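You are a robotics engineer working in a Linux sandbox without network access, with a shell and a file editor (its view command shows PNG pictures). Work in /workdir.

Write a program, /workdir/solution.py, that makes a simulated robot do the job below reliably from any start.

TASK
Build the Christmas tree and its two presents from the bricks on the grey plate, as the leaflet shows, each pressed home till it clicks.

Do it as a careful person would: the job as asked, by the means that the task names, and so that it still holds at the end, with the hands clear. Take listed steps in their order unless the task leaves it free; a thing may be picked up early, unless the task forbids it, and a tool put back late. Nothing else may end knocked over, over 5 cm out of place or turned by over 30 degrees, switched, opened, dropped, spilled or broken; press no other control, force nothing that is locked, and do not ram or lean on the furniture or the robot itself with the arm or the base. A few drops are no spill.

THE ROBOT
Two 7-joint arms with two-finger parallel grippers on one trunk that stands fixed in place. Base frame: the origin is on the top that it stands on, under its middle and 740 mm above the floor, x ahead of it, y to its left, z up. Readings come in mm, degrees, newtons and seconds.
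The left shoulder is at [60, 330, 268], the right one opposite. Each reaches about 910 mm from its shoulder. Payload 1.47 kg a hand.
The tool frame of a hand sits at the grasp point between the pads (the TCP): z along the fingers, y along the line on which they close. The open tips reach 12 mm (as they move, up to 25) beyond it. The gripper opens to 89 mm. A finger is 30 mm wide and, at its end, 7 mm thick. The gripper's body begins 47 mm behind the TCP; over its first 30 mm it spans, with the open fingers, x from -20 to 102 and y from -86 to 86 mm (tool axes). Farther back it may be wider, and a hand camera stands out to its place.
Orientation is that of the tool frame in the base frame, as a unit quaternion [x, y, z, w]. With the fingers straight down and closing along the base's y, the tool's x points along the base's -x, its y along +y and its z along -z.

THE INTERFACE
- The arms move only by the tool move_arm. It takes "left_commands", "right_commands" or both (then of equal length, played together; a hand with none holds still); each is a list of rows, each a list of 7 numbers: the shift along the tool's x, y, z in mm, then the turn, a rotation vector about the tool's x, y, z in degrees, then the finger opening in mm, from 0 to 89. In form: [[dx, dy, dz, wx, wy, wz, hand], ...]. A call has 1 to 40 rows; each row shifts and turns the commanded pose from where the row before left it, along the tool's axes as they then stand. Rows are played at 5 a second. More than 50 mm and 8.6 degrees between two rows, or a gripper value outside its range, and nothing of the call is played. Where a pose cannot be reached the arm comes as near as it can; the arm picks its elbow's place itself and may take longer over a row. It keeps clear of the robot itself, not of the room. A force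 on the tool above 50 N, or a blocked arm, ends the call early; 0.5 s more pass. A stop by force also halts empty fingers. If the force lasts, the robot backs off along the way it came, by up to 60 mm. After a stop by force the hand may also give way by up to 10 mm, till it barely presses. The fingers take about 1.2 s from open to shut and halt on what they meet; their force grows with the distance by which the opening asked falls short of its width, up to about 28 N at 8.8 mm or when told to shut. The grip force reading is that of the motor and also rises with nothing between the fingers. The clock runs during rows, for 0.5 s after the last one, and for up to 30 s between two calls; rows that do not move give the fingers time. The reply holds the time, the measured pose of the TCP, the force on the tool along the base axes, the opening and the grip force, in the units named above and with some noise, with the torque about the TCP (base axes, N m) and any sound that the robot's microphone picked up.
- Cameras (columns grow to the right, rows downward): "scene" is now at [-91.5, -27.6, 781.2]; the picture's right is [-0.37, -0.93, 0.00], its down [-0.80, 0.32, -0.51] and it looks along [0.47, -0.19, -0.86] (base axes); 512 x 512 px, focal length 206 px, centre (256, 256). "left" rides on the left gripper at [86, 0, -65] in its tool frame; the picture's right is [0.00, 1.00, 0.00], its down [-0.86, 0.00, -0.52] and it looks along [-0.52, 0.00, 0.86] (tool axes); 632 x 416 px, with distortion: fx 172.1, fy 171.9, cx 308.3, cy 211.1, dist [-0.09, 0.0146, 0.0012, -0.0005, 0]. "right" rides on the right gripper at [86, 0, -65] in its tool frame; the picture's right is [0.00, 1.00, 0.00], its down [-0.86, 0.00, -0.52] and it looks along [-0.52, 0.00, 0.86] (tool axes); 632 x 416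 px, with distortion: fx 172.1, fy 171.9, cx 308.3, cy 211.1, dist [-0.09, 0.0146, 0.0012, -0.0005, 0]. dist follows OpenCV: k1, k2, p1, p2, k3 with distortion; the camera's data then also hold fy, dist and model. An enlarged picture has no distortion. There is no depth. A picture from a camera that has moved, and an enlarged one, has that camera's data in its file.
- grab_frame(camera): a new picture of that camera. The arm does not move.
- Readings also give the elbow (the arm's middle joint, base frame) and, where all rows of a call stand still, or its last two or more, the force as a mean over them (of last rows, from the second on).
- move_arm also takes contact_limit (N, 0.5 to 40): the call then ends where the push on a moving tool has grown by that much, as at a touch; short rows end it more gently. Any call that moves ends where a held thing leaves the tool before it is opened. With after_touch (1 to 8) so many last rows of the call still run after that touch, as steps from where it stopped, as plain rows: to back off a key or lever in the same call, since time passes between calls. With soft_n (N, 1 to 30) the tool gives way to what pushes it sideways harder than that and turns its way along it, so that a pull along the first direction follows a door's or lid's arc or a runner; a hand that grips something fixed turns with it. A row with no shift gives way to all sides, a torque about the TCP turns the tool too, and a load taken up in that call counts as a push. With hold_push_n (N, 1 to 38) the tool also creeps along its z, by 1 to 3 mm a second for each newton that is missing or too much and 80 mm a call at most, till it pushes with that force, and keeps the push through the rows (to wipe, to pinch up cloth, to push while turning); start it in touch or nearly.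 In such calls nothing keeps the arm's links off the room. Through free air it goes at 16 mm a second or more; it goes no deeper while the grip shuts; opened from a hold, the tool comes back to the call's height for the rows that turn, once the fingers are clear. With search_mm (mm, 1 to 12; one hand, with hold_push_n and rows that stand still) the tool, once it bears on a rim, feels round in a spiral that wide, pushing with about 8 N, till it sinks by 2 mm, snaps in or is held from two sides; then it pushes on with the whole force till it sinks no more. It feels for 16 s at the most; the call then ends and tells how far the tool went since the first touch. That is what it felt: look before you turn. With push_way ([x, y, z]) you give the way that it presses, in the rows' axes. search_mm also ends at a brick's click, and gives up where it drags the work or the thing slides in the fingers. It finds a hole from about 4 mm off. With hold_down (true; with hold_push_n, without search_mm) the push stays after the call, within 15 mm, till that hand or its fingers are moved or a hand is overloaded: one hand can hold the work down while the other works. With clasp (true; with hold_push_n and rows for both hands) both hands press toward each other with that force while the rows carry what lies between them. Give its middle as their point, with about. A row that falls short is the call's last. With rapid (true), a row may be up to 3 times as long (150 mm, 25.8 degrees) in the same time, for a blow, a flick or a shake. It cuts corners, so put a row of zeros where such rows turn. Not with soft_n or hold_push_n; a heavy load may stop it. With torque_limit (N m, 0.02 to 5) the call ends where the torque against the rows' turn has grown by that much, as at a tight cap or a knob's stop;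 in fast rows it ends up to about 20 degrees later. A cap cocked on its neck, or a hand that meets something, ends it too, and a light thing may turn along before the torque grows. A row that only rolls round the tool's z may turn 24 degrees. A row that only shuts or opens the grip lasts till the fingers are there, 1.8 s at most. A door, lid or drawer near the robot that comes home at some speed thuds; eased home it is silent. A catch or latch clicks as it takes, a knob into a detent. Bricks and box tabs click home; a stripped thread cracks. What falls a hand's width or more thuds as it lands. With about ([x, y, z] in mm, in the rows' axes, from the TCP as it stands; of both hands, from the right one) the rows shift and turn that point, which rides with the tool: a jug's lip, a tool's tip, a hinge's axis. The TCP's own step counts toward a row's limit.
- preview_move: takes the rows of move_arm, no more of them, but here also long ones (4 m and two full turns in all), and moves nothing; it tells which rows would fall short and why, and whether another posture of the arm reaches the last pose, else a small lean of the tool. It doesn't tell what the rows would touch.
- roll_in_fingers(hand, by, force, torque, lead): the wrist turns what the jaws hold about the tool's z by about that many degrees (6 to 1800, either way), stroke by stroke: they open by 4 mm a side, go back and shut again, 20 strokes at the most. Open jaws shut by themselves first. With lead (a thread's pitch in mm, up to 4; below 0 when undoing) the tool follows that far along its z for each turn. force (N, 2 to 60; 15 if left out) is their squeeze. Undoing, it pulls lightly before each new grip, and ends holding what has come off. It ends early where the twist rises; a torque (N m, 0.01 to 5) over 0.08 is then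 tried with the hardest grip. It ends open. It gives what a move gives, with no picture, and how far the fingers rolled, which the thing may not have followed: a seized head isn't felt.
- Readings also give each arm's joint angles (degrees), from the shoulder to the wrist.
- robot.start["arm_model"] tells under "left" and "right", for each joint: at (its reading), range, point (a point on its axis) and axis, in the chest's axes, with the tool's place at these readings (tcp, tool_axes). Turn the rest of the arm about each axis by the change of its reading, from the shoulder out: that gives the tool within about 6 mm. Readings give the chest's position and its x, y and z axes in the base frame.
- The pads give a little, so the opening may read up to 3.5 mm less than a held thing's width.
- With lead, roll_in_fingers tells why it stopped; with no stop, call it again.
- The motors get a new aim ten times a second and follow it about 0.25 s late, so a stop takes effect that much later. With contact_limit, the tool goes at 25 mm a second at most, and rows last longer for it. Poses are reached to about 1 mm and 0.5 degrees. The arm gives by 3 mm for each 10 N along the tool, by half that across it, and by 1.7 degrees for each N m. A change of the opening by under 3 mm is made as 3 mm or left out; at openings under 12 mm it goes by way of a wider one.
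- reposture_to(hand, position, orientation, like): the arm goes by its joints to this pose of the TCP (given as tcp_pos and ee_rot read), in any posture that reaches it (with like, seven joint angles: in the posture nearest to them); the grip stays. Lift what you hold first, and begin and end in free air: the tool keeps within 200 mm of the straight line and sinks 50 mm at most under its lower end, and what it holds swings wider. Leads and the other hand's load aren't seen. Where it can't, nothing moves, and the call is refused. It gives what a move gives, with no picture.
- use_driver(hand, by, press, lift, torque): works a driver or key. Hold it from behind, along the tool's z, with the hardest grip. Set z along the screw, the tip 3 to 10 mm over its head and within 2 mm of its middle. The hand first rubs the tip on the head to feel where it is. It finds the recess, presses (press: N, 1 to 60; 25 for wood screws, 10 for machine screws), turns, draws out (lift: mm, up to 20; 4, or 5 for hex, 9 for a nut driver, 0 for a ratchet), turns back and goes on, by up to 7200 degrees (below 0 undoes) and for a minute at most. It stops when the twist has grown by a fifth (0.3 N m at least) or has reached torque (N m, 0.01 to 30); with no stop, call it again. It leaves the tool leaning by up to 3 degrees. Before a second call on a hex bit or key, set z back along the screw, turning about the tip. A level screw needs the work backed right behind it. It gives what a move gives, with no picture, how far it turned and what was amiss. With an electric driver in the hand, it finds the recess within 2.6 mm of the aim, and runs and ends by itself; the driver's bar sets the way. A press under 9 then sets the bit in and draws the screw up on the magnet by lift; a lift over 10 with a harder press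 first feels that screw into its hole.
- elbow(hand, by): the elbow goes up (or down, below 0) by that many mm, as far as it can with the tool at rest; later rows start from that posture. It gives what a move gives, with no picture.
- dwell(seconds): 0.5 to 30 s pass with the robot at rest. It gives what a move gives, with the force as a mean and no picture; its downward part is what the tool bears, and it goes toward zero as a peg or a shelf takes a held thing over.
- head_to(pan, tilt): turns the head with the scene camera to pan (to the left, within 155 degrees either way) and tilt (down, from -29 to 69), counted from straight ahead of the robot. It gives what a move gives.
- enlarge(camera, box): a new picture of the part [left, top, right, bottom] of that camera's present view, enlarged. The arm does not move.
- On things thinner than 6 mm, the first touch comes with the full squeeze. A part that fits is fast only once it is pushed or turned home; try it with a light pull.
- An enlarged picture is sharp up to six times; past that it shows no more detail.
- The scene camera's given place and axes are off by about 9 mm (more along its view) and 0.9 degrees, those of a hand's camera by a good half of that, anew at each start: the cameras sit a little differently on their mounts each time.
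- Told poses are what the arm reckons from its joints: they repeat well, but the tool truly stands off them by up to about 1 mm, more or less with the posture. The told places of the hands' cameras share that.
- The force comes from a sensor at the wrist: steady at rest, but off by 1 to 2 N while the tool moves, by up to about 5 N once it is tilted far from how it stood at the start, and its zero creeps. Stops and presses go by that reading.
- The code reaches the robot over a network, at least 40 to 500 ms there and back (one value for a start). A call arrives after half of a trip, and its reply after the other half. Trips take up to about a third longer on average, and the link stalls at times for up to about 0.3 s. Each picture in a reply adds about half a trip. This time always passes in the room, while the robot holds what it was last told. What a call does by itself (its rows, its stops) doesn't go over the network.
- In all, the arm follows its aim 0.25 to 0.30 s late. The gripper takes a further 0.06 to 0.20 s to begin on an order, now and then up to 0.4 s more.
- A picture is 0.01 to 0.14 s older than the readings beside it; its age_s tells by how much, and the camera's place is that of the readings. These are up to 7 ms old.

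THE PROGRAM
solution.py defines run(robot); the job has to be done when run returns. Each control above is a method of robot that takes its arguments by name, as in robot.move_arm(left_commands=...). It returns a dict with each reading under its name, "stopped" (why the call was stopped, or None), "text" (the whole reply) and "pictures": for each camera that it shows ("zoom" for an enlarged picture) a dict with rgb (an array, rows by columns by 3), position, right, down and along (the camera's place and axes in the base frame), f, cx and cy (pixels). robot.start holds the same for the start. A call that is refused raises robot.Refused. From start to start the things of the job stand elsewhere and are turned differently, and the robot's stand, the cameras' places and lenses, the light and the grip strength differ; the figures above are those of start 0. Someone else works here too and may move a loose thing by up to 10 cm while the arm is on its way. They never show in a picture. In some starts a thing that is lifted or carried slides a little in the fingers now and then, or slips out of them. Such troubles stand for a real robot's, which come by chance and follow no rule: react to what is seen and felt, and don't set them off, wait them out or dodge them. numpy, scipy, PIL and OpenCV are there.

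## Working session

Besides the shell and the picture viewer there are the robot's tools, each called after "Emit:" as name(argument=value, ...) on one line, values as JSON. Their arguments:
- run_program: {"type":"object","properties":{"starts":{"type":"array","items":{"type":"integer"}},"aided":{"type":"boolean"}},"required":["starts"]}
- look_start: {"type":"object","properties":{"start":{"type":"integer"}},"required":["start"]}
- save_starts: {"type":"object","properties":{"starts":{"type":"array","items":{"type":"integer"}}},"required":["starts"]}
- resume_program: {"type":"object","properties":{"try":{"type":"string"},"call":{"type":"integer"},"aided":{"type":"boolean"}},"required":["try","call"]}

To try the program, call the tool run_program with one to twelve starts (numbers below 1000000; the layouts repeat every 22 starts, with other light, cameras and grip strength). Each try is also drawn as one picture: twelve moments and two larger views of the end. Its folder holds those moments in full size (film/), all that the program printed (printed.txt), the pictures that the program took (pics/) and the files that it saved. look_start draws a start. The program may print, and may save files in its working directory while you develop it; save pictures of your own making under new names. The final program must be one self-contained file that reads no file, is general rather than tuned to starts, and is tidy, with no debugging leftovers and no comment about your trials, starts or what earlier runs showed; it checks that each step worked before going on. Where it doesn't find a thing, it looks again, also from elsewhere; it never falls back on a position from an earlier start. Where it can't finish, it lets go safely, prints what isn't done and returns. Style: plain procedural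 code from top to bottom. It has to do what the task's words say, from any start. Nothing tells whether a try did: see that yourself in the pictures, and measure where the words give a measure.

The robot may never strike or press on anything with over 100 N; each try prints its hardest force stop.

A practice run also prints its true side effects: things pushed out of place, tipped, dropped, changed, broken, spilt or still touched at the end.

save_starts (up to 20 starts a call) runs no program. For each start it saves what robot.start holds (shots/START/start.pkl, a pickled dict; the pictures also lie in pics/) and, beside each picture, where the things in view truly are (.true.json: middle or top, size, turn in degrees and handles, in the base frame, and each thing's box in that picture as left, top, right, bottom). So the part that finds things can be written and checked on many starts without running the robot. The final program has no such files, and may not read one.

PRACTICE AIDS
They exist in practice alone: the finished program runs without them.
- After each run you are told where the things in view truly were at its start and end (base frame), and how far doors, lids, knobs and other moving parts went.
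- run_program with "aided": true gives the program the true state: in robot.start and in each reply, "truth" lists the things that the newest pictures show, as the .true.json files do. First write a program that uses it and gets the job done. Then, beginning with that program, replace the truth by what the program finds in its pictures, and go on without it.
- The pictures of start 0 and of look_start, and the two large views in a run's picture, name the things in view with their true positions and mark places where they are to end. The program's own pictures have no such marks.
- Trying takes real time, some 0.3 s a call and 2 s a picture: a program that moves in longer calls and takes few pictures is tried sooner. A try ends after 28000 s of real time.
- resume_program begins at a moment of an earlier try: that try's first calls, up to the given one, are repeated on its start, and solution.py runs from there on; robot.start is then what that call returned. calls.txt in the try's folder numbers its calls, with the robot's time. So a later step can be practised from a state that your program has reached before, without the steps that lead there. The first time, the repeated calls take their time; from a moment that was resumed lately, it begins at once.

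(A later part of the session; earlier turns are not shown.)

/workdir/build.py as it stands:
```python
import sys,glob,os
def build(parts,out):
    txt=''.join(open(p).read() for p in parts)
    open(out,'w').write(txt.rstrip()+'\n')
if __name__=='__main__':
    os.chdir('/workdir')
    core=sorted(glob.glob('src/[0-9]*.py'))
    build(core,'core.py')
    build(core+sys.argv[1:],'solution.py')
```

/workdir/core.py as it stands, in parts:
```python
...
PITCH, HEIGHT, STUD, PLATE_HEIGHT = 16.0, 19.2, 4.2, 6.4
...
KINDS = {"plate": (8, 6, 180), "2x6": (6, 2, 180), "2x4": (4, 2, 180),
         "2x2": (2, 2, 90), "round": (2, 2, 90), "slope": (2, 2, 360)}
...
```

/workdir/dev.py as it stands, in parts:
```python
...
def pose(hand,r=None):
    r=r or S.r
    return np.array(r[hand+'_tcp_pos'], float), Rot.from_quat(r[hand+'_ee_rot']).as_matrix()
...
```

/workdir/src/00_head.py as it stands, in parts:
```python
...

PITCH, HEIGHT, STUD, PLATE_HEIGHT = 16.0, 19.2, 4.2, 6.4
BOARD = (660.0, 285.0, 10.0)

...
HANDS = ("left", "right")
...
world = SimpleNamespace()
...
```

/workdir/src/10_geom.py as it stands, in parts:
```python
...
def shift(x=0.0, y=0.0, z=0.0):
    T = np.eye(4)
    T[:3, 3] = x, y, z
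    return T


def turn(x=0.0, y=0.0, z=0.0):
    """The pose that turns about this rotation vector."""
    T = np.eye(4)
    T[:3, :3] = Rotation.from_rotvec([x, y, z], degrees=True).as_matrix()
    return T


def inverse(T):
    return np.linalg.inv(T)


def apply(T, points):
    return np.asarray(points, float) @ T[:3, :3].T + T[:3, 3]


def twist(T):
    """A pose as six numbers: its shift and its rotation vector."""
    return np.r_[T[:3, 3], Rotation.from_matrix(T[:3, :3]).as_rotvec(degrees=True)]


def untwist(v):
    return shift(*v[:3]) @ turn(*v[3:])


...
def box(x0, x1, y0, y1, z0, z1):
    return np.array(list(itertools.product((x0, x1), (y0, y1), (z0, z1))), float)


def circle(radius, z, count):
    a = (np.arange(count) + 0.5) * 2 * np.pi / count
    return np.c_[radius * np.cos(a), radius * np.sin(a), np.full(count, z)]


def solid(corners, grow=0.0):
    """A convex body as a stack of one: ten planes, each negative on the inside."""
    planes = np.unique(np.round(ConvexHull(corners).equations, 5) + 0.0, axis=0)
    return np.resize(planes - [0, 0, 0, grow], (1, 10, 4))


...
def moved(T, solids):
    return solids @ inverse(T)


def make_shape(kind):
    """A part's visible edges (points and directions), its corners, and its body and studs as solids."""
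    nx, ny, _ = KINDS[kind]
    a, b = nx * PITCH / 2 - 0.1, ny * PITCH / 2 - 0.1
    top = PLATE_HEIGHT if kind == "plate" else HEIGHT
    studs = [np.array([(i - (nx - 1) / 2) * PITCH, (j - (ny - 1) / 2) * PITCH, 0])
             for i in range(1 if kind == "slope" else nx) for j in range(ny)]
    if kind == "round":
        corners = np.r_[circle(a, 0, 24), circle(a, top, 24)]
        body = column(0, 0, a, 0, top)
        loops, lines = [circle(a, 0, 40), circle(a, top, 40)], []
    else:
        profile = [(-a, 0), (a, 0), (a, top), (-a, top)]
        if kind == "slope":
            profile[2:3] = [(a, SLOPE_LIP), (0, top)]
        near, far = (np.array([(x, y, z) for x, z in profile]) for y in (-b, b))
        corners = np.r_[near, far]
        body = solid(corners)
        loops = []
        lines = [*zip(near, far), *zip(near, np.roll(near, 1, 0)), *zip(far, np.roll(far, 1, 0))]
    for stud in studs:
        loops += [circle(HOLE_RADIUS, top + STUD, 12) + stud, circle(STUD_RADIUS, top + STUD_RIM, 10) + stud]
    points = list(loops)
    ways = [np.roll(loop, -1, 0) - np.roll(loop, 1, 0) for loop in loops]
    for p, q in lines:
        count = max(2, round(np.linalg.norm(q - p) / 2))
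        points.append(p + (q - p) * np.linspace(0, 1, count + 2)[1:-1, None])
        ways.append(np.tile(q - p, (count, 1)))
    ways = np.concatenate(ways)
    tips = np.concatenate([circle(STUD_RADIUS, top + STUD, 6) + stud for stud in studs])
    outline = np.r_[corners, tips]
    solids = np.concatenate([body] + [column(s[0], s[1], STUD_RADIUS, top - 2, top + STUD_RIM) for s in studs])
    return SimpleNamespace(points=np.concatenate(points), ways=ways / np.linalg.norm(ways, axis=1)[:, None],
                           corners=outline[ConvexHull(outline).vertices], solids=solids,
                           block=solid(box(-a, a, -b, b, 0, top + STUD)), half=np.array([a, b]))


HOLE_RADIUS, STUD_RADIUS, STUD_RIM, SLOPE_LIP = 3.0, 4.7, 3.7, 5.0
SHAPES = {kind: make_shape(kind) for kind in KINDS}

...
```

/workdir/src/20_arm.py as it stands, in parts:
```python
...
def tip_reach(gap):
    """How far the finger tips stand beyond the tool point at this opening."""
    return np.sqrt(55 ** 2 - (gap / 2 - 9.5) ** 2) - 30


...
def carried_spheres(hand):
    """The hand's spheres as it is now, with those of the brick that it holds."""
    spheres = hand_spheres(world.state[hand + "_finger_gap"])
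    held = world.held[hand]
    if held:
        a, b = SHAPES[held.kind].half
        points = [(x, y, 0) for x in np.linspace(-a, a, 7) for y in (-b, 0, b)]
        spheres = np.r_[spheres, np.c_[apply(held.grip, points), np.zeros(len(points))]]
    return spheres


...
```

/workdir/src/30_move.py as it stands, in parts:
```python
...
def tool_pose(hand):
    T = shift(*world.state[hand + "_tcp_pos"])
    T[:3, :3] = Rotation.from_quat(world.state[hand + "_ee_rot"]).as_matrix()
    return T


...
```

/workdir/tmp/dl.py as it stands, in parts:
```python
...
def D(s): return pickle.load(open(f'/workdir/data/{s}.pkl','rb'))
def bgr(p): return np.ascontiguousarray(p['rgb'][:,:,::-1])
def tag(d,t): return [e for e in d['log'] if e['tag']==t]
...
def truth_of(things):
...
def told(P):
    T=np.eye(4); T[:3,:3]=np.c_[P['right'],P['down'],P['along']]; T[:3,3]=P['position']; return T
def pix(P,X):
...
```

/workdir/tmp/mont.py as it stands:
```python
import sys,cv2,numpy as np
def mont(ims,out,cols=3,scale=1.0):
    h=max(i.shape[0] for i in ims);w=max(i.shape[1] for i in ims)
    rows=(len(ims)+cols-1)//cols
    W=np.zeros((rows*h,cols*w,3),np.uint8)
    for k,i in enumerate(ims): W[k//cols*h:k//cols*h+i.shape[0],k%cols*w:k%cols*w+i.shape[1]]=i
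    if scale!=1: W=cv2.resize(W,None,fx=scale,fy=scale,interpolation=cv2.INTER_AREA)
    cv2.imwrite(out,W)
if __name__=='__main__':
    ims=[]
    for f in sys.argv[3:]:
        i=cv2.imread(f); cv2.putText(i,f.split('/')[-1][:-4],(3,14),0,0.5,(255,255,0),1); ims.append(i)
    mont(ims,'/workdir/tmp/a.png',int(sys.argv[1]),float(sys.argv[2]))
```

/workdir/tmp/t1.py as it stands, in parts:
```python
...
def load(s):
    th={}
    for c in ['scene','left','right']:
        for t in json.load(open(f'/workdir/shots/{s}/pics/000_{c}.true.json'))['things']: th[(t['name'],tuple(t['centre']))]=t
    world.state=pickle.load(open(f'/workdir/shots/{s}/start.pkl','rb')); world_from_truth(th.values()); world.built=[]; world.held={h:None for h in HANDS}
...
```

View /workdir/tmp/a.png

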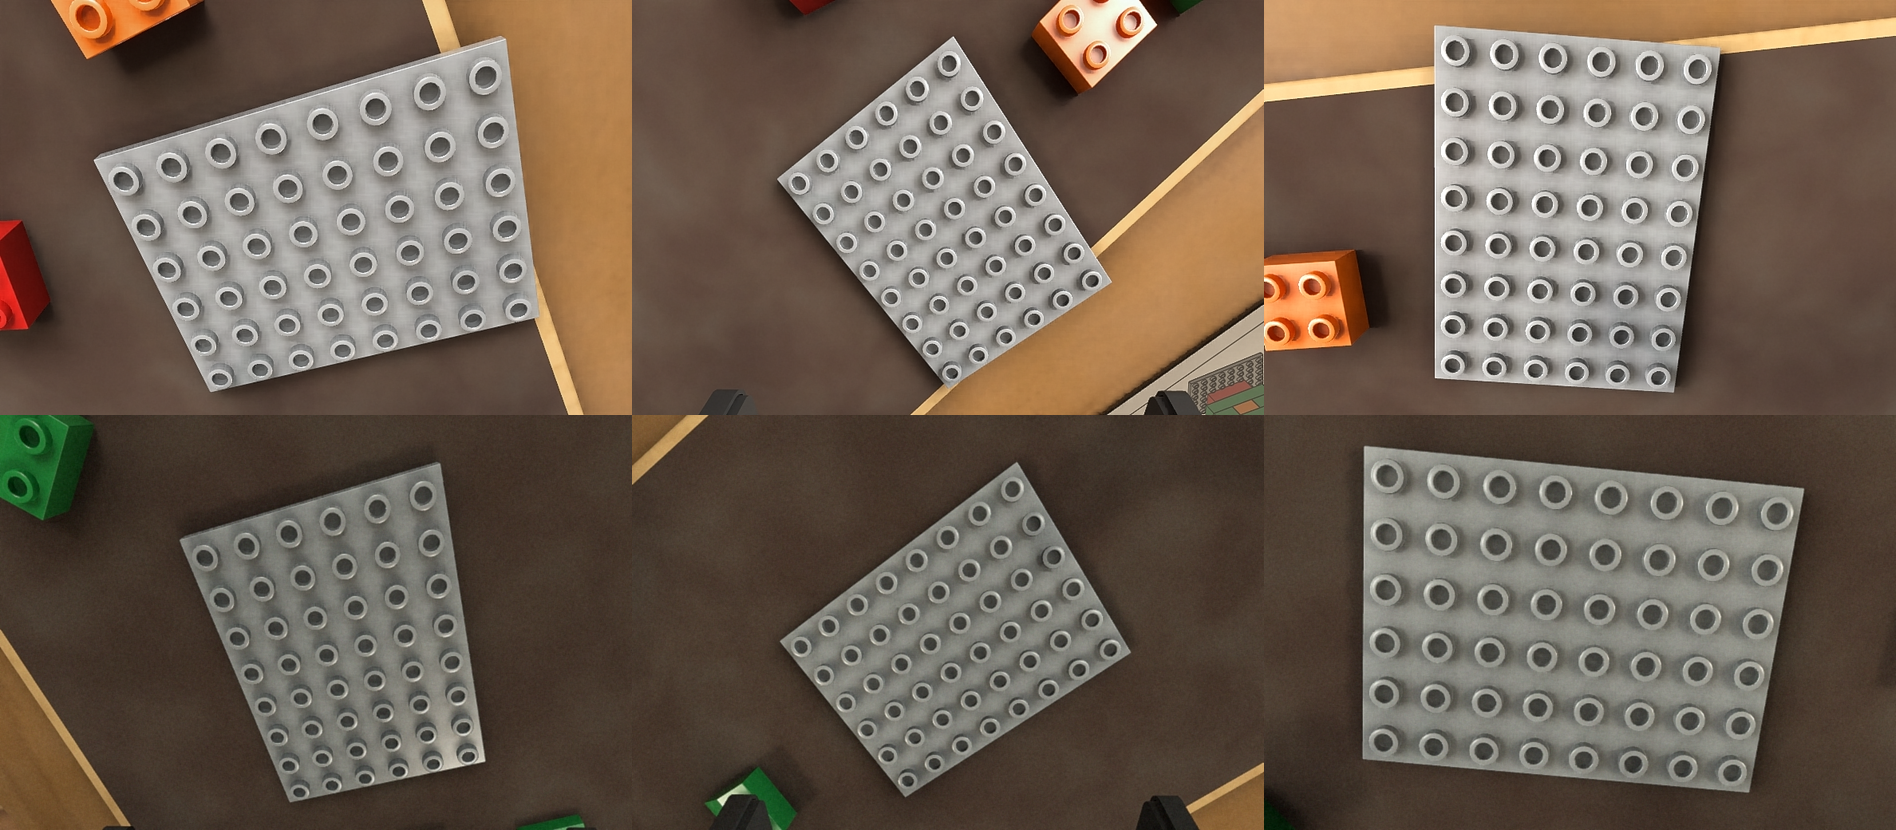

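```bash
cd /workdir && cat > src/40_see.py <<'E'
# ---------------------------------------------------------------- pictures and edge fits

def told_pose(picture):
    T = shift(*picture["position"])
    T[:3, :3] = Rotation.from_matrix(np.c_[picture["right"], picture["down"], picture["along"]]).as_matrix()
    return T


def hand_solids(gap):
    """The fingers and the gripper's body as they hide things from the hand's camera."""
    y, z = gap / 2, tip_reach(gap)
    finger = np.r_[box(-17, 17, y, y + 8, z - 42, z + 0.5), box(-9, 9, y, y + 16, z - 42, z - 8)]
    link = np.r_[box(-13, 13, y, y + 26, z - 45, z - 35), box(-13, 13, 10, 85, -62, -60)]
    parts = [part * [1, side, 1] for part in (finger, link) for side in (1, -1)]
    return np.concatenate([solid(part) for part in parts + [box(-38, 38, -56, 56, -150, -44)]])


def make_view(picture, camera):
    """A picture with its camera's corrected pose, its colour gradients and what the hand hides in it."""
    smooth = cv2.GaussianBlur(picture["rgb"].astype(np.float32), (0, 0), 0.9)
    gx, gy = (cv2.Sobel(smooth, cv2.CV_32F, dx, 1 - dx, scale=1 / 8) for dx in (1, 0))
    level = (cv2.GaussianBlur(smooth.max(2), (0, 0), 3) + 40) / 170
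    tensor = np.dstack([(gx * gx).sum(2), (gx * gy).sum(2), (gy * gy).sum(2)]) / level[..., None] ** 2
    hiding = np.zeros((0, 10, 4))
    if camera in HANDS:
        hiding = moved(tool_pose(camera), hand_solids(world.state[camera + "_finger_gap"]))
    return SimpleNamespace(smooth=smooth, tensor=tensor, f=picture["f"], hiding=hiding,
                           centre=np.array([picture["cx"], picture["cy"]]) - 0.5, size=np.array(smooth.shape[1::-1]),
                           told=told_pose(picture), pose=told_pose(picture) @ world.correction[camera])


def project(view, points):
    p = apply(inverse(view.pose), points)
    return view.f * p[..., :2] / np.maximum(p[..., 2:], 1) + view.centre


def on_level(view, pixels, z):
    """The points at this height that these pixels show."""
    rays = np.insert((np.asarray(pixels) - view.centre) / view.f, 2, 1, axis=-1) @ view.pose[:3, :3].T
    return view.pose[:3, 3] + rays * (z - view.pose[2, 3]) / np.minimum(rays[..., 2:], -1e-3)


def pixels_per_mm(view, T):
    return view.f / max((inverse(view.pose) @ T)[2, 3], 30)


def in_picture(view, pixels, margin=3):
    return ((pixels > margin) & (pixels < view.size - 1 - margin)).all(-1)


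def hidden(points, eye, solids):
    """Which points the solids hide from the eye."""
    planes = solids.reshape(-1, 4).astype(np.float32)
    here = (points.astype(np.float32) @ planes[:, :3].T + planes[:, 3] + 0.2).reshape(len(points), -1, 10)
    there = (planes[:, :3] @ eye + planes[:, 3] + 0.2).astype(np.float32).reshape(-1, 10)
    crossing = here / (here - there + 1e-6)
    enter = np.where(here > 0, np.where(there < 0, crossing, 2), 0).max(2)
    leave = np.where((here <= 0) & (there > 0), crossing, 1).min(2)
    return (enter < leave).any(1)


def seen_edges(view, shape, T, others=None, most=900):
    """The shape's edge points and directions that the camera can see with the shape at this pose."""
    pick = np.linspace(0, len(shape.points) - 1, min(most, len(shape.points))).astype(int)
    pick = pick[in_picture(view, project(view, apply(T, shape.points[pick])))]
    around = view.hiding if others is None else np.r_[view.hiding, others]
    solids = np.r_[shape.solids, around @ T]
    pick = pick[~hidden(shape.points[pick], apply(inverse(T), view.pose[:3, 3]), solids)]
    return shape.points[pick], shape.ways[pick]


def edge_normals(view, T, points, ways):
    pixels = project(view, apply(T, points))
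    along = project(view, apply(T, points + 0.1 * ways)) - pixels
    return pixels, along[:, ::-1] * [1, -1] / (np.linalg.norm(along, axis=1)[:, None] + 1e-9)


def edge_strength(tensor, nx, ny):
    """How strongly the colour changes across a line with this normal, less the change along it."""
    across = tensor[..., 0] * nx ** 2 + 2 * tensor[..., 1] * nx * ny + tensor[..., 2] * ny ** 2
    return np.sqrt(np.maximum(across - 3 * (tensor[..., 0] + tensor[..., 2] - across), 0))


def nearest_edges(view, pixels, normals, reach):
    """For each pixel: how far along its normal the likeliest edge lies, and how clear that is (0 to 1)."""
    steps = np.arange(-int(reach) - 2, int(reach) + 3)
    samples = (pixels[:, None] + normals[:, None] * steps[:, None]).astype(np.float32)
    tensor = cv2.remap(view.tensor, samples[..., 0], samples[..., 1], cv2.INTER_LINEAR)
    strength = edge_strength(tensor, normals[:, :1], normals[:, 1:])
    before, here, after = strength[:, :-2], strength[:, 1:-1], strength[:, 2:]
    offset = steps[1:-1] + 0.5 * (after - before) / np.maximum(2 * here - before - after, 1e-3)
    clear = here ** 2 / (here ** 2 + 3.0 ** 2) * ((here >= before) & (here > after))
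    best = np.argmax(clear * here ** 0.3 * np.exp(-np.minimum((offset / reach) ** 2, 30)), axis=1)
    rows = np.arange(len(best))
    return np.clip(offset[rows, best], -reach - 2, reach + 2), clear[rows, best]


def fit_edges(view, shape, T, freedom, reach=3.0, others=None):
    """Move a shape from this pose until its edges lie on the picture's. Returns the pose and the match.

    freedom tells how far it may be off along and about its own axes; reach, how far to look for edges.
    """
    start, scale = T, pixels_per_mm(view, T)
    stiffness = np.diag(1 / np.square(freedom))
    for round_, radius in enumerate(np.geomspace(max(reach * scale, 2), 1.5, 10)):
        if round_ % 4 == 0:
            points, ways = seen_edges(view, shape, T, others)
            if len(points) < 20:
                return T, 0.0
        pixels, normals = edge_normals(view, T, points, ways)
        offset, clear = nearest_edges(view, pixels, normals, radius)
        in_camera = inverse(view.pose) @ T
        p = apply(in_camera, points)
        pull = np.c_[normals, -(normals * p[:, :2]).sum(1) / p[:, 2]] * view.f / p[:, 2:] @ in_camera[:3, :3]
        J = np.c_[pull, np.radians(np.cross(points, pull))]
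        drift, step = twist(inverse(start) @ T), np.zeros(6)
        for _ in range(3):
            weight = clear / (1 + ((offset - J @ step) / (0.5 * radius)) ** 2) / radius ** 2
            step = np.linalg.solve(J.T * weight @ J + stiffness, J.T @ (weight * offset) - stiffness @ drift)
        T = T @ untwist(step)
    return T, edge_match(view, T, points, ways)


def edge_match(view, T, points, ways):
    """The share of these edge points that lie on an edge of the picture."""
    tolerance = max(1.2, 0.3 * pixels_per_mm(view, T))
    offset, clear = nearest_edges(view, *edge_normals(view, T, points, ways), tolerance)
    return float(np.mean(clear * np.exp(-0.5 * (offset / tolerance) ** 2)))


def join_shapes(parts):
    """Several parts, given as kinds and poses, as one shape."""
    return SimpleNamespace(points=np.concatenate([apply(T, SHAPES[kind].points) for kind, T in parts]),
                           ways=np.concatenate([SHAPES[kind].ways @ T[:3, :3].T for kind, T in parts]),
                           solids=np.concatenate([moved(T, SHAPES[kind].solids) for kind, T in parts]))


E
python3 build.py && cat >> tmp/dl.py <<'E'
world.correction={c:np.eye(4) for c in ('left','right','scene')}
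def V(e):
    world.state=e['state']; return make_view(e['pic'],e['hand'] or 'scene')
def draw(view,shape,T,img=None,col=(0,255,255),others=None,k=1):
    if img is None: img=cv2.resize(np.ascontiguousarray(view.smooth[:,:,::-1]).astype(np.uint8),None,fx=k,fy=k,interpolation=cv2.INTER_CUBIC)
    p,w=seen_edges(view,shape,T,others,most=5000)
    for u in (project(view,apply(T,p))+0.5)*k-0.5: cv2.circle(img,(int(u[0]*16),int(u[1]*16)),14,col,-1,cv2.LINE_AA,4)
    return img
E
cat > tmp/t2.py <<'E'
from dl import *
import time
ims=[]
for s in [13,8]:
    d=D(s); w=truth_of(d['truth'])
    for e in tag(d,'plate'):
        v=V(e); best=None; t=time.time()
        for dx in (-6,0,6):
            for dy in (-6,0,6):
                T,m=fit_edges(v,SHAPES['plate'],w.plate@shift(dx,dy,0),[20,20,20,3,3,5],reach=4)
                if best is None or m>best[1]: best=T,m
        print(s,twist(inverse(w.plate)@best[0]),best[1],(time.time()-t)/9)
        ims.append(draw(v,SHAPES['plate'],best[0]))
mont(ims,'/workdir/tmp/a.png',3,1)
E
cd tmp && python3 t2.py
```

```text
13 [-0.8   3.84  2.12  0.8   0.13 -0.81] 0.921882172097961 0.026115470462375216
13 [-2.58  0.77  2.84 -0.01  0.96 -0.69] 0.9287864536212 0.025576485527886286
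13 [ 2.51  2.11  2.89  0.28 -0.61 -0.72] 0.9353478018567536 0.026075495613945857
8 [ 2.47  2.39 -6.57  0.67  0.49 -0.41] 0.8908517597884202 0.026514768600463867
8 [-0.67  1.53 -6.43 -0.42  0.58 -0.54] 0.9266292412920362 0.025206671820746526
8 [ 2.3   2.21 -6.66  0.94 -0.34 -0.51] 0.9270990977450807 0.026070435841878254
```

```bash
cd /workdir && cat > src/45_cal.py <<'E'
def solve_mount(sights, plate):
    """The camera's correction and the plate's pose that best explain several sights of the plate.

    A sight is the camera's told pose and the plate's pose as seen from it.
    """
    marks = box(-60, 60, -44, 44, 8, 8)[::2]

    def misses(v):
        correction, T = untwist(v[:6]), plate @ untwist(v[6:])
        out = [v[:3] / 12, v[3:6] / 1.2]
        for told, seen in sights:
            a, b = apply(inverse(told @ correction) @ T, marks), apply(seen, marks)
            out.append((a - b).ravel() / 0.5)
        return np.concatenate(out)

    v = least_squares(misses, np.zeros(12)).x
    return untwist(v[:6]), plate @ untwist(v[6:]), np.abs(misses(v)[6:]).max() * 0.5


E
python3 build.py; cat > tmp/t3.py <<'E'
from dl import *
out={}
for s in range(22):
    d=D(s); w=truth_of(d['truth']); sights=[]; ms=[]
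    for e in tag(d,'plate')+tag(d,'plate_far'):
        v=V(e); best=None
        for dx in (-6,0,6):
            for dy in (-6,0,6):
                T,m=fit_edges(v,SHAPES['plate'],w.plate@shift(dx,dy,0),[20,20,20,3,3,5],reach=4)
                if best is None or m>best[1]: best=T,m
        sights.append((v.told,inverse(v.pose)@best[0])); ms.append(best[1])
    C,P,r=solve_mount(sights[:3],w.plate)
    far=sights[3][0]@C@sights[3][1]
    print(s,np.array(ms),twist(C),twist(inverse(w.plate)@P),round(r,2),twist(inverse(P)@far))
    out[s]=(C,P)
pickle.dump(out,open('/workdir/data/cal.pkl','wb'))
E
cd tmp && python3 t3.py
```

```text
0 [0.71 0.92 0.91 0.91] [-0.67 -3.23 12.97 -0.26  0.78 -1.17] [-0.7  -0.35 -0.78 -0.13 -0.14  0.29] 0.94 [ 0.36  1.51  0.53  0.55 -0.24 -0.07]
1 [0.81 0.9  0.88 0.87] [ 1.78 -6.01 -6.93  0.26 -0.24  0.18] [ 0.14  0.21  0.11 -0.12  0.    0.15] 0.58 [ 0.1  -0.05  0.28  0.15  0.03  0.  ]
2 [0.91 0.94 0.94 0.83] [-4.11  0.13  3.5   0.01  0.37 -0.  ] [ 1.27 -0.99 -0.61 -0.05  0.05  0.15] 0.11 [-0.22  0.08  0.51  0.05  0.38 -0.03]
3 [0.89 0.92 0.94 0.92] [ 0.7   3.04 -5.03 -0.13 -0.15 -0.21] [ 0.53  0.53 -0.23 -0.08 -0.08 -0.35] 0.14 [-0.25  0.16  0.12 -0.07  0.03 -0.04]
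4 [0.85 0.92 0.9  0.9 ] [ 0.35 -7.86 -5.15  0.01 -0.2   0.14] [-0.01  0.57 -0.31  0.04 -0.06 -0.72] 0.28 [ 0.21  0.46  0.16  0.12  0.01 -0.01]
5 [0.83 0.91 0.89 0.87] [-0.08  1.12  0.3   0.28  0.15  0.38] [-1.51 -0.72  0.36 -0.13  0.06 -0.59] 0.44 [ 0.18 -0.11 -0.07 -0.09 -0.02 -0.02]
6 [0.89 0.91 0.91 0.89] [ 5.47 -2.09 -3.74  0.03 -0.16 -0.46] [-0.97  1.31  0.42  0.15 -0.19 -0.04] 0.19 [-0.49  0.87  0.3  -0.05  0.06 -0.09]
7 [0.83 0.91 0.91 0.89] [-0.33 -1.62 16.87  0.22 -0.14 -0.08] [-0.8   0.69 -0.76 -0.08 -0.02  0.25] 0.1 [-0.08  0.21  0.04  0.12 -0.15 -0.  ]
8 [0.89 0.93 0.93 0.91] [-0.42 -0.16 -7.21 -0.77 -0.23 -0.28] [ 0.93  1.32  0.75  0.11 -0.13 -0.31] 0.23 [ 0.17  0.51  0.25 -0.25  0.03 -0.07]
9 [0.85 0.93 0.94 0.88] [-4.03  5.1   6.69  0.44 -0.31  0.03] [ 0.6   0.15 -1.04  0.07 -0.05  0.04] 0.11 [ 0.27  0.24  0.83  0.49 -0.4   0.02]
10 [0.84 0.91 0.89 0.89] [ 1.49  4.32  0.4  -0.66  0.13  0.17] [-0.36 -0.59 -1.17 -0.12 -0.11 -0.54] 0.51 [ 0.54 -0.12 -0.13  0.07  0.01 -0.05]
11 [0.86 0.92 0.92 0.91] [ 1.   -0.86 -4.1   0.39 -0.35  0.23] [-0.81 -0.27  0.61 -0.1   0.26 -0.6 ] 0.18 [-1.07  0.24 -0.09 -0.03 -0.   -0.01]
12 [0.89 0.91 0.94 0.8 ] [ 1.72  3.63  3.66 -0.08 -0.25 -0.13] [-0.44 -0.37 -1.44  0.03  0.02 -0.28] 0.37 [-0.4   0.56 -0.13  0.03 -0.06 -0.02]
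13 [0.92 0.93 0.94 0.83] [ 0.05 -1.09  2.4  -0.77  0.44 -0.19] [ 0.11  0.56  0.66 -0.11  0.11 -0.41] 0.27 [ 0.1  -0.15 -0.21  0.15 -0.09  0.01]
14 [0.87 0.91 0.92 0.9 ] [ 2.21  4.86 -8.68  0.38  0.28 -0.21] [ 0.2  -0.92 -0.86 -0.08 -0.26 -0.25] 0.37 [ 0.35  0.31 -0.52  0.12  0.02 -0.06]
15 [0.9  0.92 0.62 0.88] [-3.8   2.8  12.57  0.08  1.81 -1.23] [-0.68 -0.18  0.79  0.85  0.75  1.61] 2.05 [-4.13 -2.03 -0.18 -1.52 -0.11  0.13]
16 [0.89 0.93 0.94 0.94] [-1.99  0.8  -8.65 -0.58 -0.17 -0.02] [-0.5  -0.36 -1.   -0.13 -0.1  -0.39] 0.1 [ 0.06 -0.33 -0.38 -0.05  0.01 -0.  ]
17 [0.36 0.39 0.48 0.93] [ 5.57 -1.29 23.96  0.99 -0.8  -5.59] [  0.11  -0.18 -10.52  -1.27  -0.8    5.26] 4.56 [ 6.61 -2.16  7.1   0.42 -2.7  -1.21]
18 [0.85 0.92 0.91 0.92] [-2.58 -6.87  4.82  0.04 -0.23  0.07] [-0.65  0.13  0.54 -0.1   0.06 -0.8 ] 0.29 [-0.07 -0.35 -0.24 -0.17  0.03 -0.  ]
19 [0.89 0.92 0.94 0.92] [-3.91  6.98  1.15 -0.09  0.4   0.2 ] [-0.15  1.32  0.04  0.05 -0.09 -0.08] 0.16 [-0.32  0.64  0.08 -0.17 -0.04 -0.03]
20 [0.88 0.93 0.93 0.9 ] [ 0.27 -3.43 -4.05 -0.18 -0.55 -0.34] [-2.41 -0.17  1.27  0.2   0.04  0.08] 0.18 [-0.52  0.36  0.12 -0.17  0.09 -0.06]
21 [0.87 0.92 0.92 0.93] [-1.26 -2.04  6.15 -0.17 -0.26  0.13] [-0.19  0.19 -2.62 -0.1  -0.1  -0.45] 0.25 [ 0.21 -0.09 -0.66  0.01 -0.02 -0.02]
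```

```bash
cd /workdir && cat > tmp/t4.py <<'E'
from dl import *
import core
cal=pickle.load(open('/workdir/data/cal.pkl','rb'))
names=['HOLE_RADIUS','STUD_RADIUS','STUD_RIM','STUD','SLOPE_LIP','HEIGHT','PLATE_HEIGHT','PLAY']
src=open('/workdir/src/10_geom.py').read()
exec(src[src.index('def make_shape'):src.index('HOLE_RADIUS, STUD')].replace('- 0.1','- PLAY'),core.__dict__); core.PLAY=0.1
items=[]
for s in [2,3,4,5,6,7,8,9,11,13,16,19]:
    d=D(s); w=truth_of(d['truth'])
    for e in tag(d,'plate'):
        world.correction[e['hand']]=cal[s][0]; items.append(['plate',V(e),cal[s][1]])
    for e,b in zip(tag(d,'brick'),w.loose):
        if b.tilt>1: continue
        v=V(e); c=[fit_edges(v,SHAPES[b.kind],b.pose@turn(z=a),[3,3,1,.3,.3,3]) for a in ((0,180) if b.kind=='slope' else (0,))]
        T,m=max(c,key=lambda x:x[1])
        if m>0.55: items.append([b.kind,v,T])
print(len(items))
def shapes(): return {k:core.make_shape(k) for k in KINDS}
for it in range(4):
    S=shapes(); Ds=[]
    for n in names:
        old=getattr(core,n); setattr(core,n,old+0.01); S2=shapes(); setattr(core,n,old)
        Ds.append({k:(S2[k].points-S[k].points)/0.01 if len(S2[k].points)==len(S[k].points) else 0*S[k].points for k in KINDS})
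    acc={}; ms={}
    for item in items:
        k,v,T=item; sh=S[k]
        T,m=fit_edges(v,sh,T,[3,3,3,1,1,3],reach=1); item[2]=T; ms.setdefault(k,[]).append(m)
        vis=in_picture(v,project(v,apply(T,sh.points)))&~hidden(sh.points,apply(inverse(T),v.pose[:3,3]),np.r_[sh.solids,v.hiding@T])
        pts,ways=sh.points[vis],sh.ways[vis]
        px,nn=edge_normals(v,T,pts,ways); off,cl=nearest_edges(v,px,nn,2.0)
        ic=inverse(v.pose)@T; p=apply(ic,pts)
        pull=np.c_[nn,-(nn*p[:,:2]).sum(1)/p[:,2]]*v.f/p[:,2:]@ic[:3,:3]
        J=np.c_[pull,np.radians(np.cross(pts,pull))]; G=np.stack([(pull*D_[k][vis]).sum(1) for D_ in Ds],1)
        wt=cl/(1+(off/0.8)**2)
        A=J.T*wt@J+np.diag([0,0,0.5,20,20,0]); B=J.T*wt@G; Ai=np.linalg.inv(A)
        H=G.T*wt@G-B.T@Ai@B; g=G.T@(wt*off)-B.T@Ai@(J.T@(wt*off))
        a=acc.setdefault(k,[0,0]); a[0]=a[0]+H; a[1]=a[1]+g
    for k,(H,g) in acc.items(): print(k,np.linalg.solve(H+np.eye(len(names))*5,g),np.mean(ms[k]).round(3),len(ms[k]))
    step=np.linalg.solve(sum(a[0] for a in acc.values()),sum(a[1] for a in acc.values()))
    for n,x in zip(names,step): setattr(core,n,getattr(core,n)+x*1.3)
    print({n:round(getattr(core,n),3) for n in names})
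E
cd tmp && python3 t4.py
```

```text
167
plate [-0.12 -0.08  0.39 -0.03  0.    0.   -1.06  0.02] 0.908 36
2x4 [-0.14 -0.1   0.39  0.06  0.   -0.13  0.    0.06] 0.853 18
2x6 [-0.1  -0.13  0.38  0.13  0.   -0.28  0.    0.04] 0.878 9
2x2 [-0.11 -0.07  0.39  0.02  0.   -0.06  0.    0.04] 0.863 45
slope [-0.11 -0.05  0.32 -0.06  0.   -0.27  0.   -0.01] 0.853 48
round [-0.16 -0.07  0.47  0.12  0.   -0.41  0.    0.06] 0.793 11Traceback (most recent call last):
  File "/workdir/tmp/t4.py", line 39, in <module>
    step=np.linalg.solve(sum(a[0] for a in acc.values()),sum(a[1] for a in acc.values()))
    r = gufunc(a, b, signature=signature)
    raise LinAlgError("Singular matrix")
numpy.linalg.LinAlgError: Singular matrix
```

```bash
cd /workdir/tmp && sed -i 's/core.PLAY=0.1/core.PLAY=0.1; core.SLOPE_LIP=4.0; core.STUD_RIM=4.0/; s/sum(a\[0\] for a in acc.values())/sum(a[0] for a in acc.values())+np.eye(len(names))/' t4.py && python3 t4.py | tail -14; python3 - <<'E'
from dl import *
for t in D(0)['truth'][:12]: print(t)
E
```

```text
plate [ 0.    0.    0.02  0.    0.    0.   -0.35 -0.03] 0.945 36
2x4 [-0.03 -0.02  0.02  0.04  0.   -0.04  0.    0.03] 0.893 18
2x6 [ 0.01 -0.04  0.    0.11  0.   -0.23  0.    0.01] 0.91 9
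2x2 [-0.   -0.    0.05  0.01  0.    0.03  0.    0.03] 0.892 45
slope [ 0.01  0.03 -0.01 -0.04  0.13  0.08  0.    0.02] 0.915 48
round [-0.04  0.    0.11  0.15  0.   -0.27  0.    0.02] 0.839 11
{'HOLE_RADIUS': np.float64(2.861), 'STUD_RADIUS': np.float64(4.6), 'STUD_RIM': np.float64(4.19), 'STUD': np.float64(4.225), 'SLOPE_LIP': np.float64(6.672), 'HEIGHT': np.float64(19.105), 'PLATE_HEIGHT': np.float64(4.049), 'PLAY': np.float64(0.137)}
plate [ 0.    0.    0.02  0.    0.    0.   -0.29 -0.03] 0.946 36
2x4 [-0.03 -0.02  0.01  0.04  0.   -0.03  0.    0.04] 0.893 18
2x6 [ 0.01 -0.04  0.    0.11  0.   -0.22  0.    0.01] 0.91 9
2x2 [-0.   -0.    0.04  0.01  0.    0.04  0.    0.03] 0.892 45
slope [ 0.01  0.04 -0.01 -0.04  0.08  0.07  0.    0.02] 0.916 48
round [-0.04  0.    0.11  0.15  0.   -0.25  0.    0.02] 0.84 11
{'HOLE_RADIUS': np.float64(2.861), 'STUD_RADIUS': np.float64(4.6), 'STUD_RIM': np.float64(4.192), 'STUD': np.float64(4.226), 'SLOPE_LIP': np.float64(6.705), 'HEIGHT': np.float64(19.103), 'PLATE_HEIGHT': np.float64(3.784), 'PLAY': np.float64(0.135)}
{'name': 'grey base plate', 'centre': [482.0, -206.0, 15.0], 'size': [128.0, 96.0, 11.0], 'yaw': 0.0, 'tilt': 0, 'foot_top_z': [10.0, 21.0]}
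{'name': 'red two-by-four brick', 'centre': [191.0, -154.0, 22.0], 'size': [64.0, 32.0, 23.0], 'yaw': 75.0, 'tilt': 0, 'foot_top_z': [10.0, 33.0]}
{'name': 'green two-by-six brick', 'centre': [636.0, -318.0, 22.0], 'size': [96.0, 32.0, 23.0], 'yaw': -4.0, 'tilt': 0, 'foot_top_z': [10.0, 33.0]}
{'name': 'orange two-by-two brick', 'centre': [333.0, -134.0, 22.0], 'size': [32.0, 32.0, 23.0], 'yaw': 176.0, 'tilt': 0, 'foot_top_z': [10.0, 33.0]}
{'name': 'green two-by-two sloped brick', 'centre': [326.0, -202.0, 22.0], 'size': [32.0, 32.0, 23.0], 'yaw': -54.0, 'tilt': 0, 'foot_top_z': [10.0, 33.0]}
{'name': 'green two-by-two sloped brick', 'centre': [265.0, -133.0, 22.0], 'size': [32.0, 32.0, 23.0], 'yaw': -178.0, 'tilt': 0, 'foot_top_z': [10.0, 33.0]}
{'name': 'green two-by-four brick', 'centre': [699.0, -202.0, 22.0], 'size': [64.0, 32.0, 23.0], 'yaw': -2.0, 'tilt': 0, 'foot_top_z': [10.0, 33.0]}
{'name': 'green two-by-two sloped brick', 'centre': [615.0, -198.0, 22.0], 'size': [32.0, 32.0, 23.0], 'yaw': -3.0, 'tilt': 0, 'foot_top_z': [10.0, 33.0]}
{'name': 'green two-by-two sloped brick', 'centre': [613.0, -131.0, 22.0], 'size': [32.0, 32.0, 23.0], 'yaw': -178.0, 'tilt': 0, 'foot_top_z': [10.0, 33.0]}
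{'name': 'green two-by-two brick', 'centre': [102.0, -122.0, 12.0], 'size': [32.0, 32.0, 23.0], 'yaw': -70.0, 'tilt': 0, 'foot_top_z': [0.0, 23.0]}
{'name': 'yellow round brick', 'centre': [216.0, -334.0, 22.0], 'size': [32.0, 32.0, 23.0], 'yaw': -159.0, 'tilt': 0, 'foot_top_z': [10.0, 33.0]}
{'name': 'blue two-by-two brick', 'centre': [782.0, -297.0, 22.0], 'size': [32.0, 32.0, 23.0], 'yaw': 117.0, 'tilt': 0, 'foot_top_z': [10.0, 33.0]}
```

```bash
cd /workdir && python3 - <<'E'
s=open('src/10_geom.py').read()
s=s.replace("HOLE_RADIUS, STUD_RADIUS, STUD_RIM, SLOPE_LIP = 3.0, 4.7, 3.7, 5.0\n","")
s=s.replace("circle(STUD_RADIUS, top + STUD_RIM, 10)","circle(STUD_RADIUS, top + STUD, 10)").replace("top - 2, top + STUD_RIM","top - 2, top + STUD")
s=s.replace("""*zip(far, np.roll(far, 1, 0))]
""","""*zip(far, np.roll(far, 1, 0))]
    if kind == "plate":  # its foot is lost in its own shadow
        lines = [(p, q) for p, q in lines if p[2] and q[2]]
""")
open('src/10_geom.py','w').write(s)
s=open('src/00_head.py').read()
s=s.replace("PITCH, HEIGHT, STUD, PLATE_HEIGHT = 16.0, 19.2, 4.2, 6.4\n","PITCH, HEIGHT, PLATE_HEIGHT, SLOPE_LIP = 16.0, 19.2, 6.4, 6.7\nSTUD, STUD_RADIUS, HOLE_RADIUS = 4.2, 4.6, 2.86\n")
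open('src/00_head.py','w').write(s)
E
python3 build.py; cd tmp; python3 - <<'E'
from dl import *
e=pickle.load(open('/workdir/runs/005_start7/exp1.pkl','rb'))
for i,x in enumerate(e): print(i,x['tag'],x['gap'],x['pic']['f'],np.array(x['pic']['position']))
ims=[bgr(x['pic']) for x in e[12:]]
mont(ims,'/workdir/tmp/a.png',3,1)
E
```

```text
0 plate 59.5 172.1 [ 395.2 -205.7  183.8]
1 plate 59.5 402.7 [ 395.3 -205.7  183.7]
2 plate 59.5 1003.7 [ 395.3 -205.8  183.7]
3 plate 59.5 172.1 [ 395.7 -205.6  123.3]
4 plate 59.5 400.7 [ 395.7 -205.6  123.4]
5 plate 59.5 1000.8 [ 395.7 -205.6  123.4]
6 plate 59.5 172.1 [ 482.1 -291.8  145.4]
7 plate 59.5 402.9 [ 482.  -291.8  145.4]
8 plate 59.5 1005.1 [ 482.  -291.8  145.4]
9 plate 59.5 172.1 [ 406.7 -162.1  143.3]
10 plate 59.5 402.9 [ 406.7 -162.2  143.3]
11 plate 59.5 1006.6 [ 406.7 -162.3  143.3]
12 red22 59.5 1005.1 [ 218.8 -272.6  153.7]
13 red22 59.5 643.2 [ 219.9 -270.   105.2]
14 red22 31.5 643.2 [ 220.  -270.6  105. ]
15 hover 31.5 514.9 [ 348.6 -238.1  139.2]
16  31.5 172.1 [ 348.5 -238.1  139.1]
17 hover 31.5 651.3 [ 346.  -238.2  117.6]
18 pushed 31.5 650.9 [ 348.3 -237.7  114.4]
19 done 49.5 1012.3 [ 345.5 -237.9  155.8]
```

View /workdir/tmp/a.png

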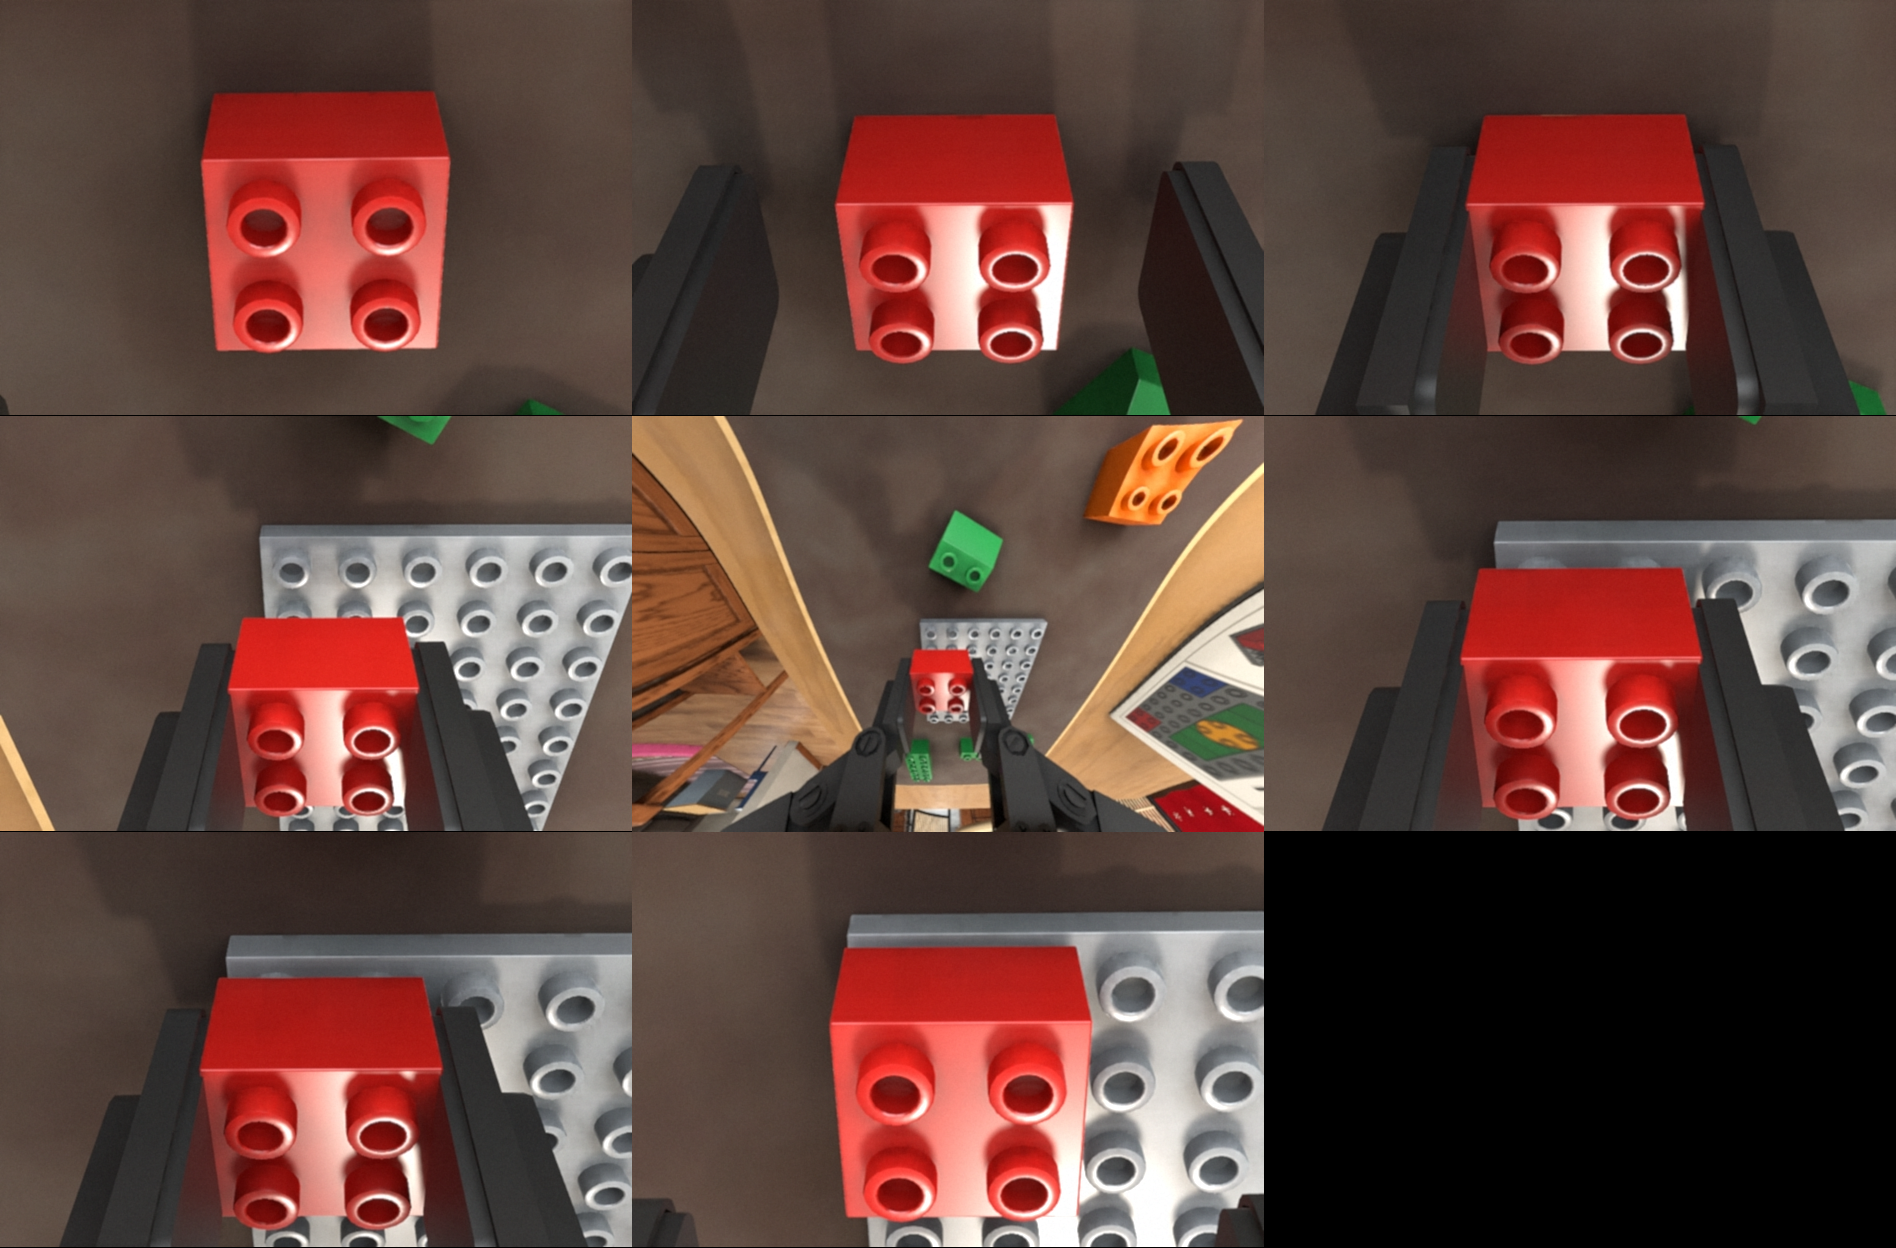

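```bash
cd /workdir/tmp && cat > t5.py <<'E'
from dl import *
cal=pickle.load(open('/workdir/data/cal.pkl','rb'))
px={c:[] for c in ('red','orange','yellow','green','blue','back','plate')}
for s in range(22):
    if s in (15,17): continue
    d=D(s); w=truth_of(d['truth'])
    for e,b in zip(tag(d,'brick'),w.loose):
        world.correction[e['hand']]=cal[s][0]; v=V(e); hsv=cv2.cvtColor(v.smooth/255,cv2.COLOR_RGB2HSV)
        allm=np.zeros(v.smooth.shape[:2],np.uint8)
        for o in w.loose: cv2.fillConvexPoly(allm,cv2.convexHull(project(v,apply(o.pose,SHAPES['2x2' if o.kind=='slope' else o.kind].corners*1.25-[0,0,3])).astype(np.int32)),1)
        yy,xx=np.mgrid[0:v.size[1]:6,0:v.size[0]:6]; X=on_level(v,np.stack([xx,yy],-1),10); Xb=apply(inverse(w.board),X)
        ok=(cv2.dilate(allm,np.ones((15,15)))[yy,xx]==0)&(abs(Xb[...,1])<185)&(abs(Xb[...,0])<420)
        px['back'].append(hsv[yy,xx][ok])
        if b.tilt>1: continue
        T,m=max([fit_edges(v,SHAPES[b.kind],b.pose@turn(z=a),[3,3,1,.3,.3,3]) for a in ((0,180) if b.kind=='slope' else (0,))],key=lambda x:x[1])
        m=np.zeros(v.smooth.shape[:2],np.uint8); cv2.fillConvexPoly(m,cv2.convexHull(project(v,apply(T,SHAPES[b.kind].corners)).astype(np.int32)),1)
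        px[b.colour].append(hsv[cv2.erode(m,np.ones((7,7)))>0][::3])
out=[]
for c in ('back','red','orange','yellow','green','blue'):
    a=np.concatenate(px[c]); H=np.histogram2d(a[:,1],(a[:,0]+30)%360,[200,540],[[0,1.001],[0,270]])[0]
    i=cv2.applyColorMap((np.log1p(H)/np.log1p(H.max())*255).astype(np.uint8)[::-1],cv2.COLORMAP_JET); i=cv2.resize(i,None,fx=1.6,fy=1.5)
    for h in range(0,270,30): cv2.line(i,(int(h*3.2),0),(int(h*3.2),300),(200,200,200),1); cv2.putText(i,str(h-30),(int(h*3.2)+2,295),0,.4,(255,255,255))
    for k in (.2,.4,.6,.8): cv2.line(i,(0,int(300-k*300)),(900,int(300-k*300)),(120,120,120),1)
    cv2.putText(i,c,(760,20),0,.6,(255,255,255)); out.append(i)
    print(c,np.percentile(a[:,2],[1,10,50,90]))
mont(out,'a.png',2,1)
E
python3 t5.py
```

```text
back [0.2  0.26 0.35 0.7 ]
red [0.19 0.31 0.61 0.95]
orange [0.3  0.43 0.79 0.99]
yellow [0.23 0.37 0.57 0.99]
green [0.12 0.2  0.48 0.7 ]
blue [0.22 0.36 0.56 0.8 ]
```

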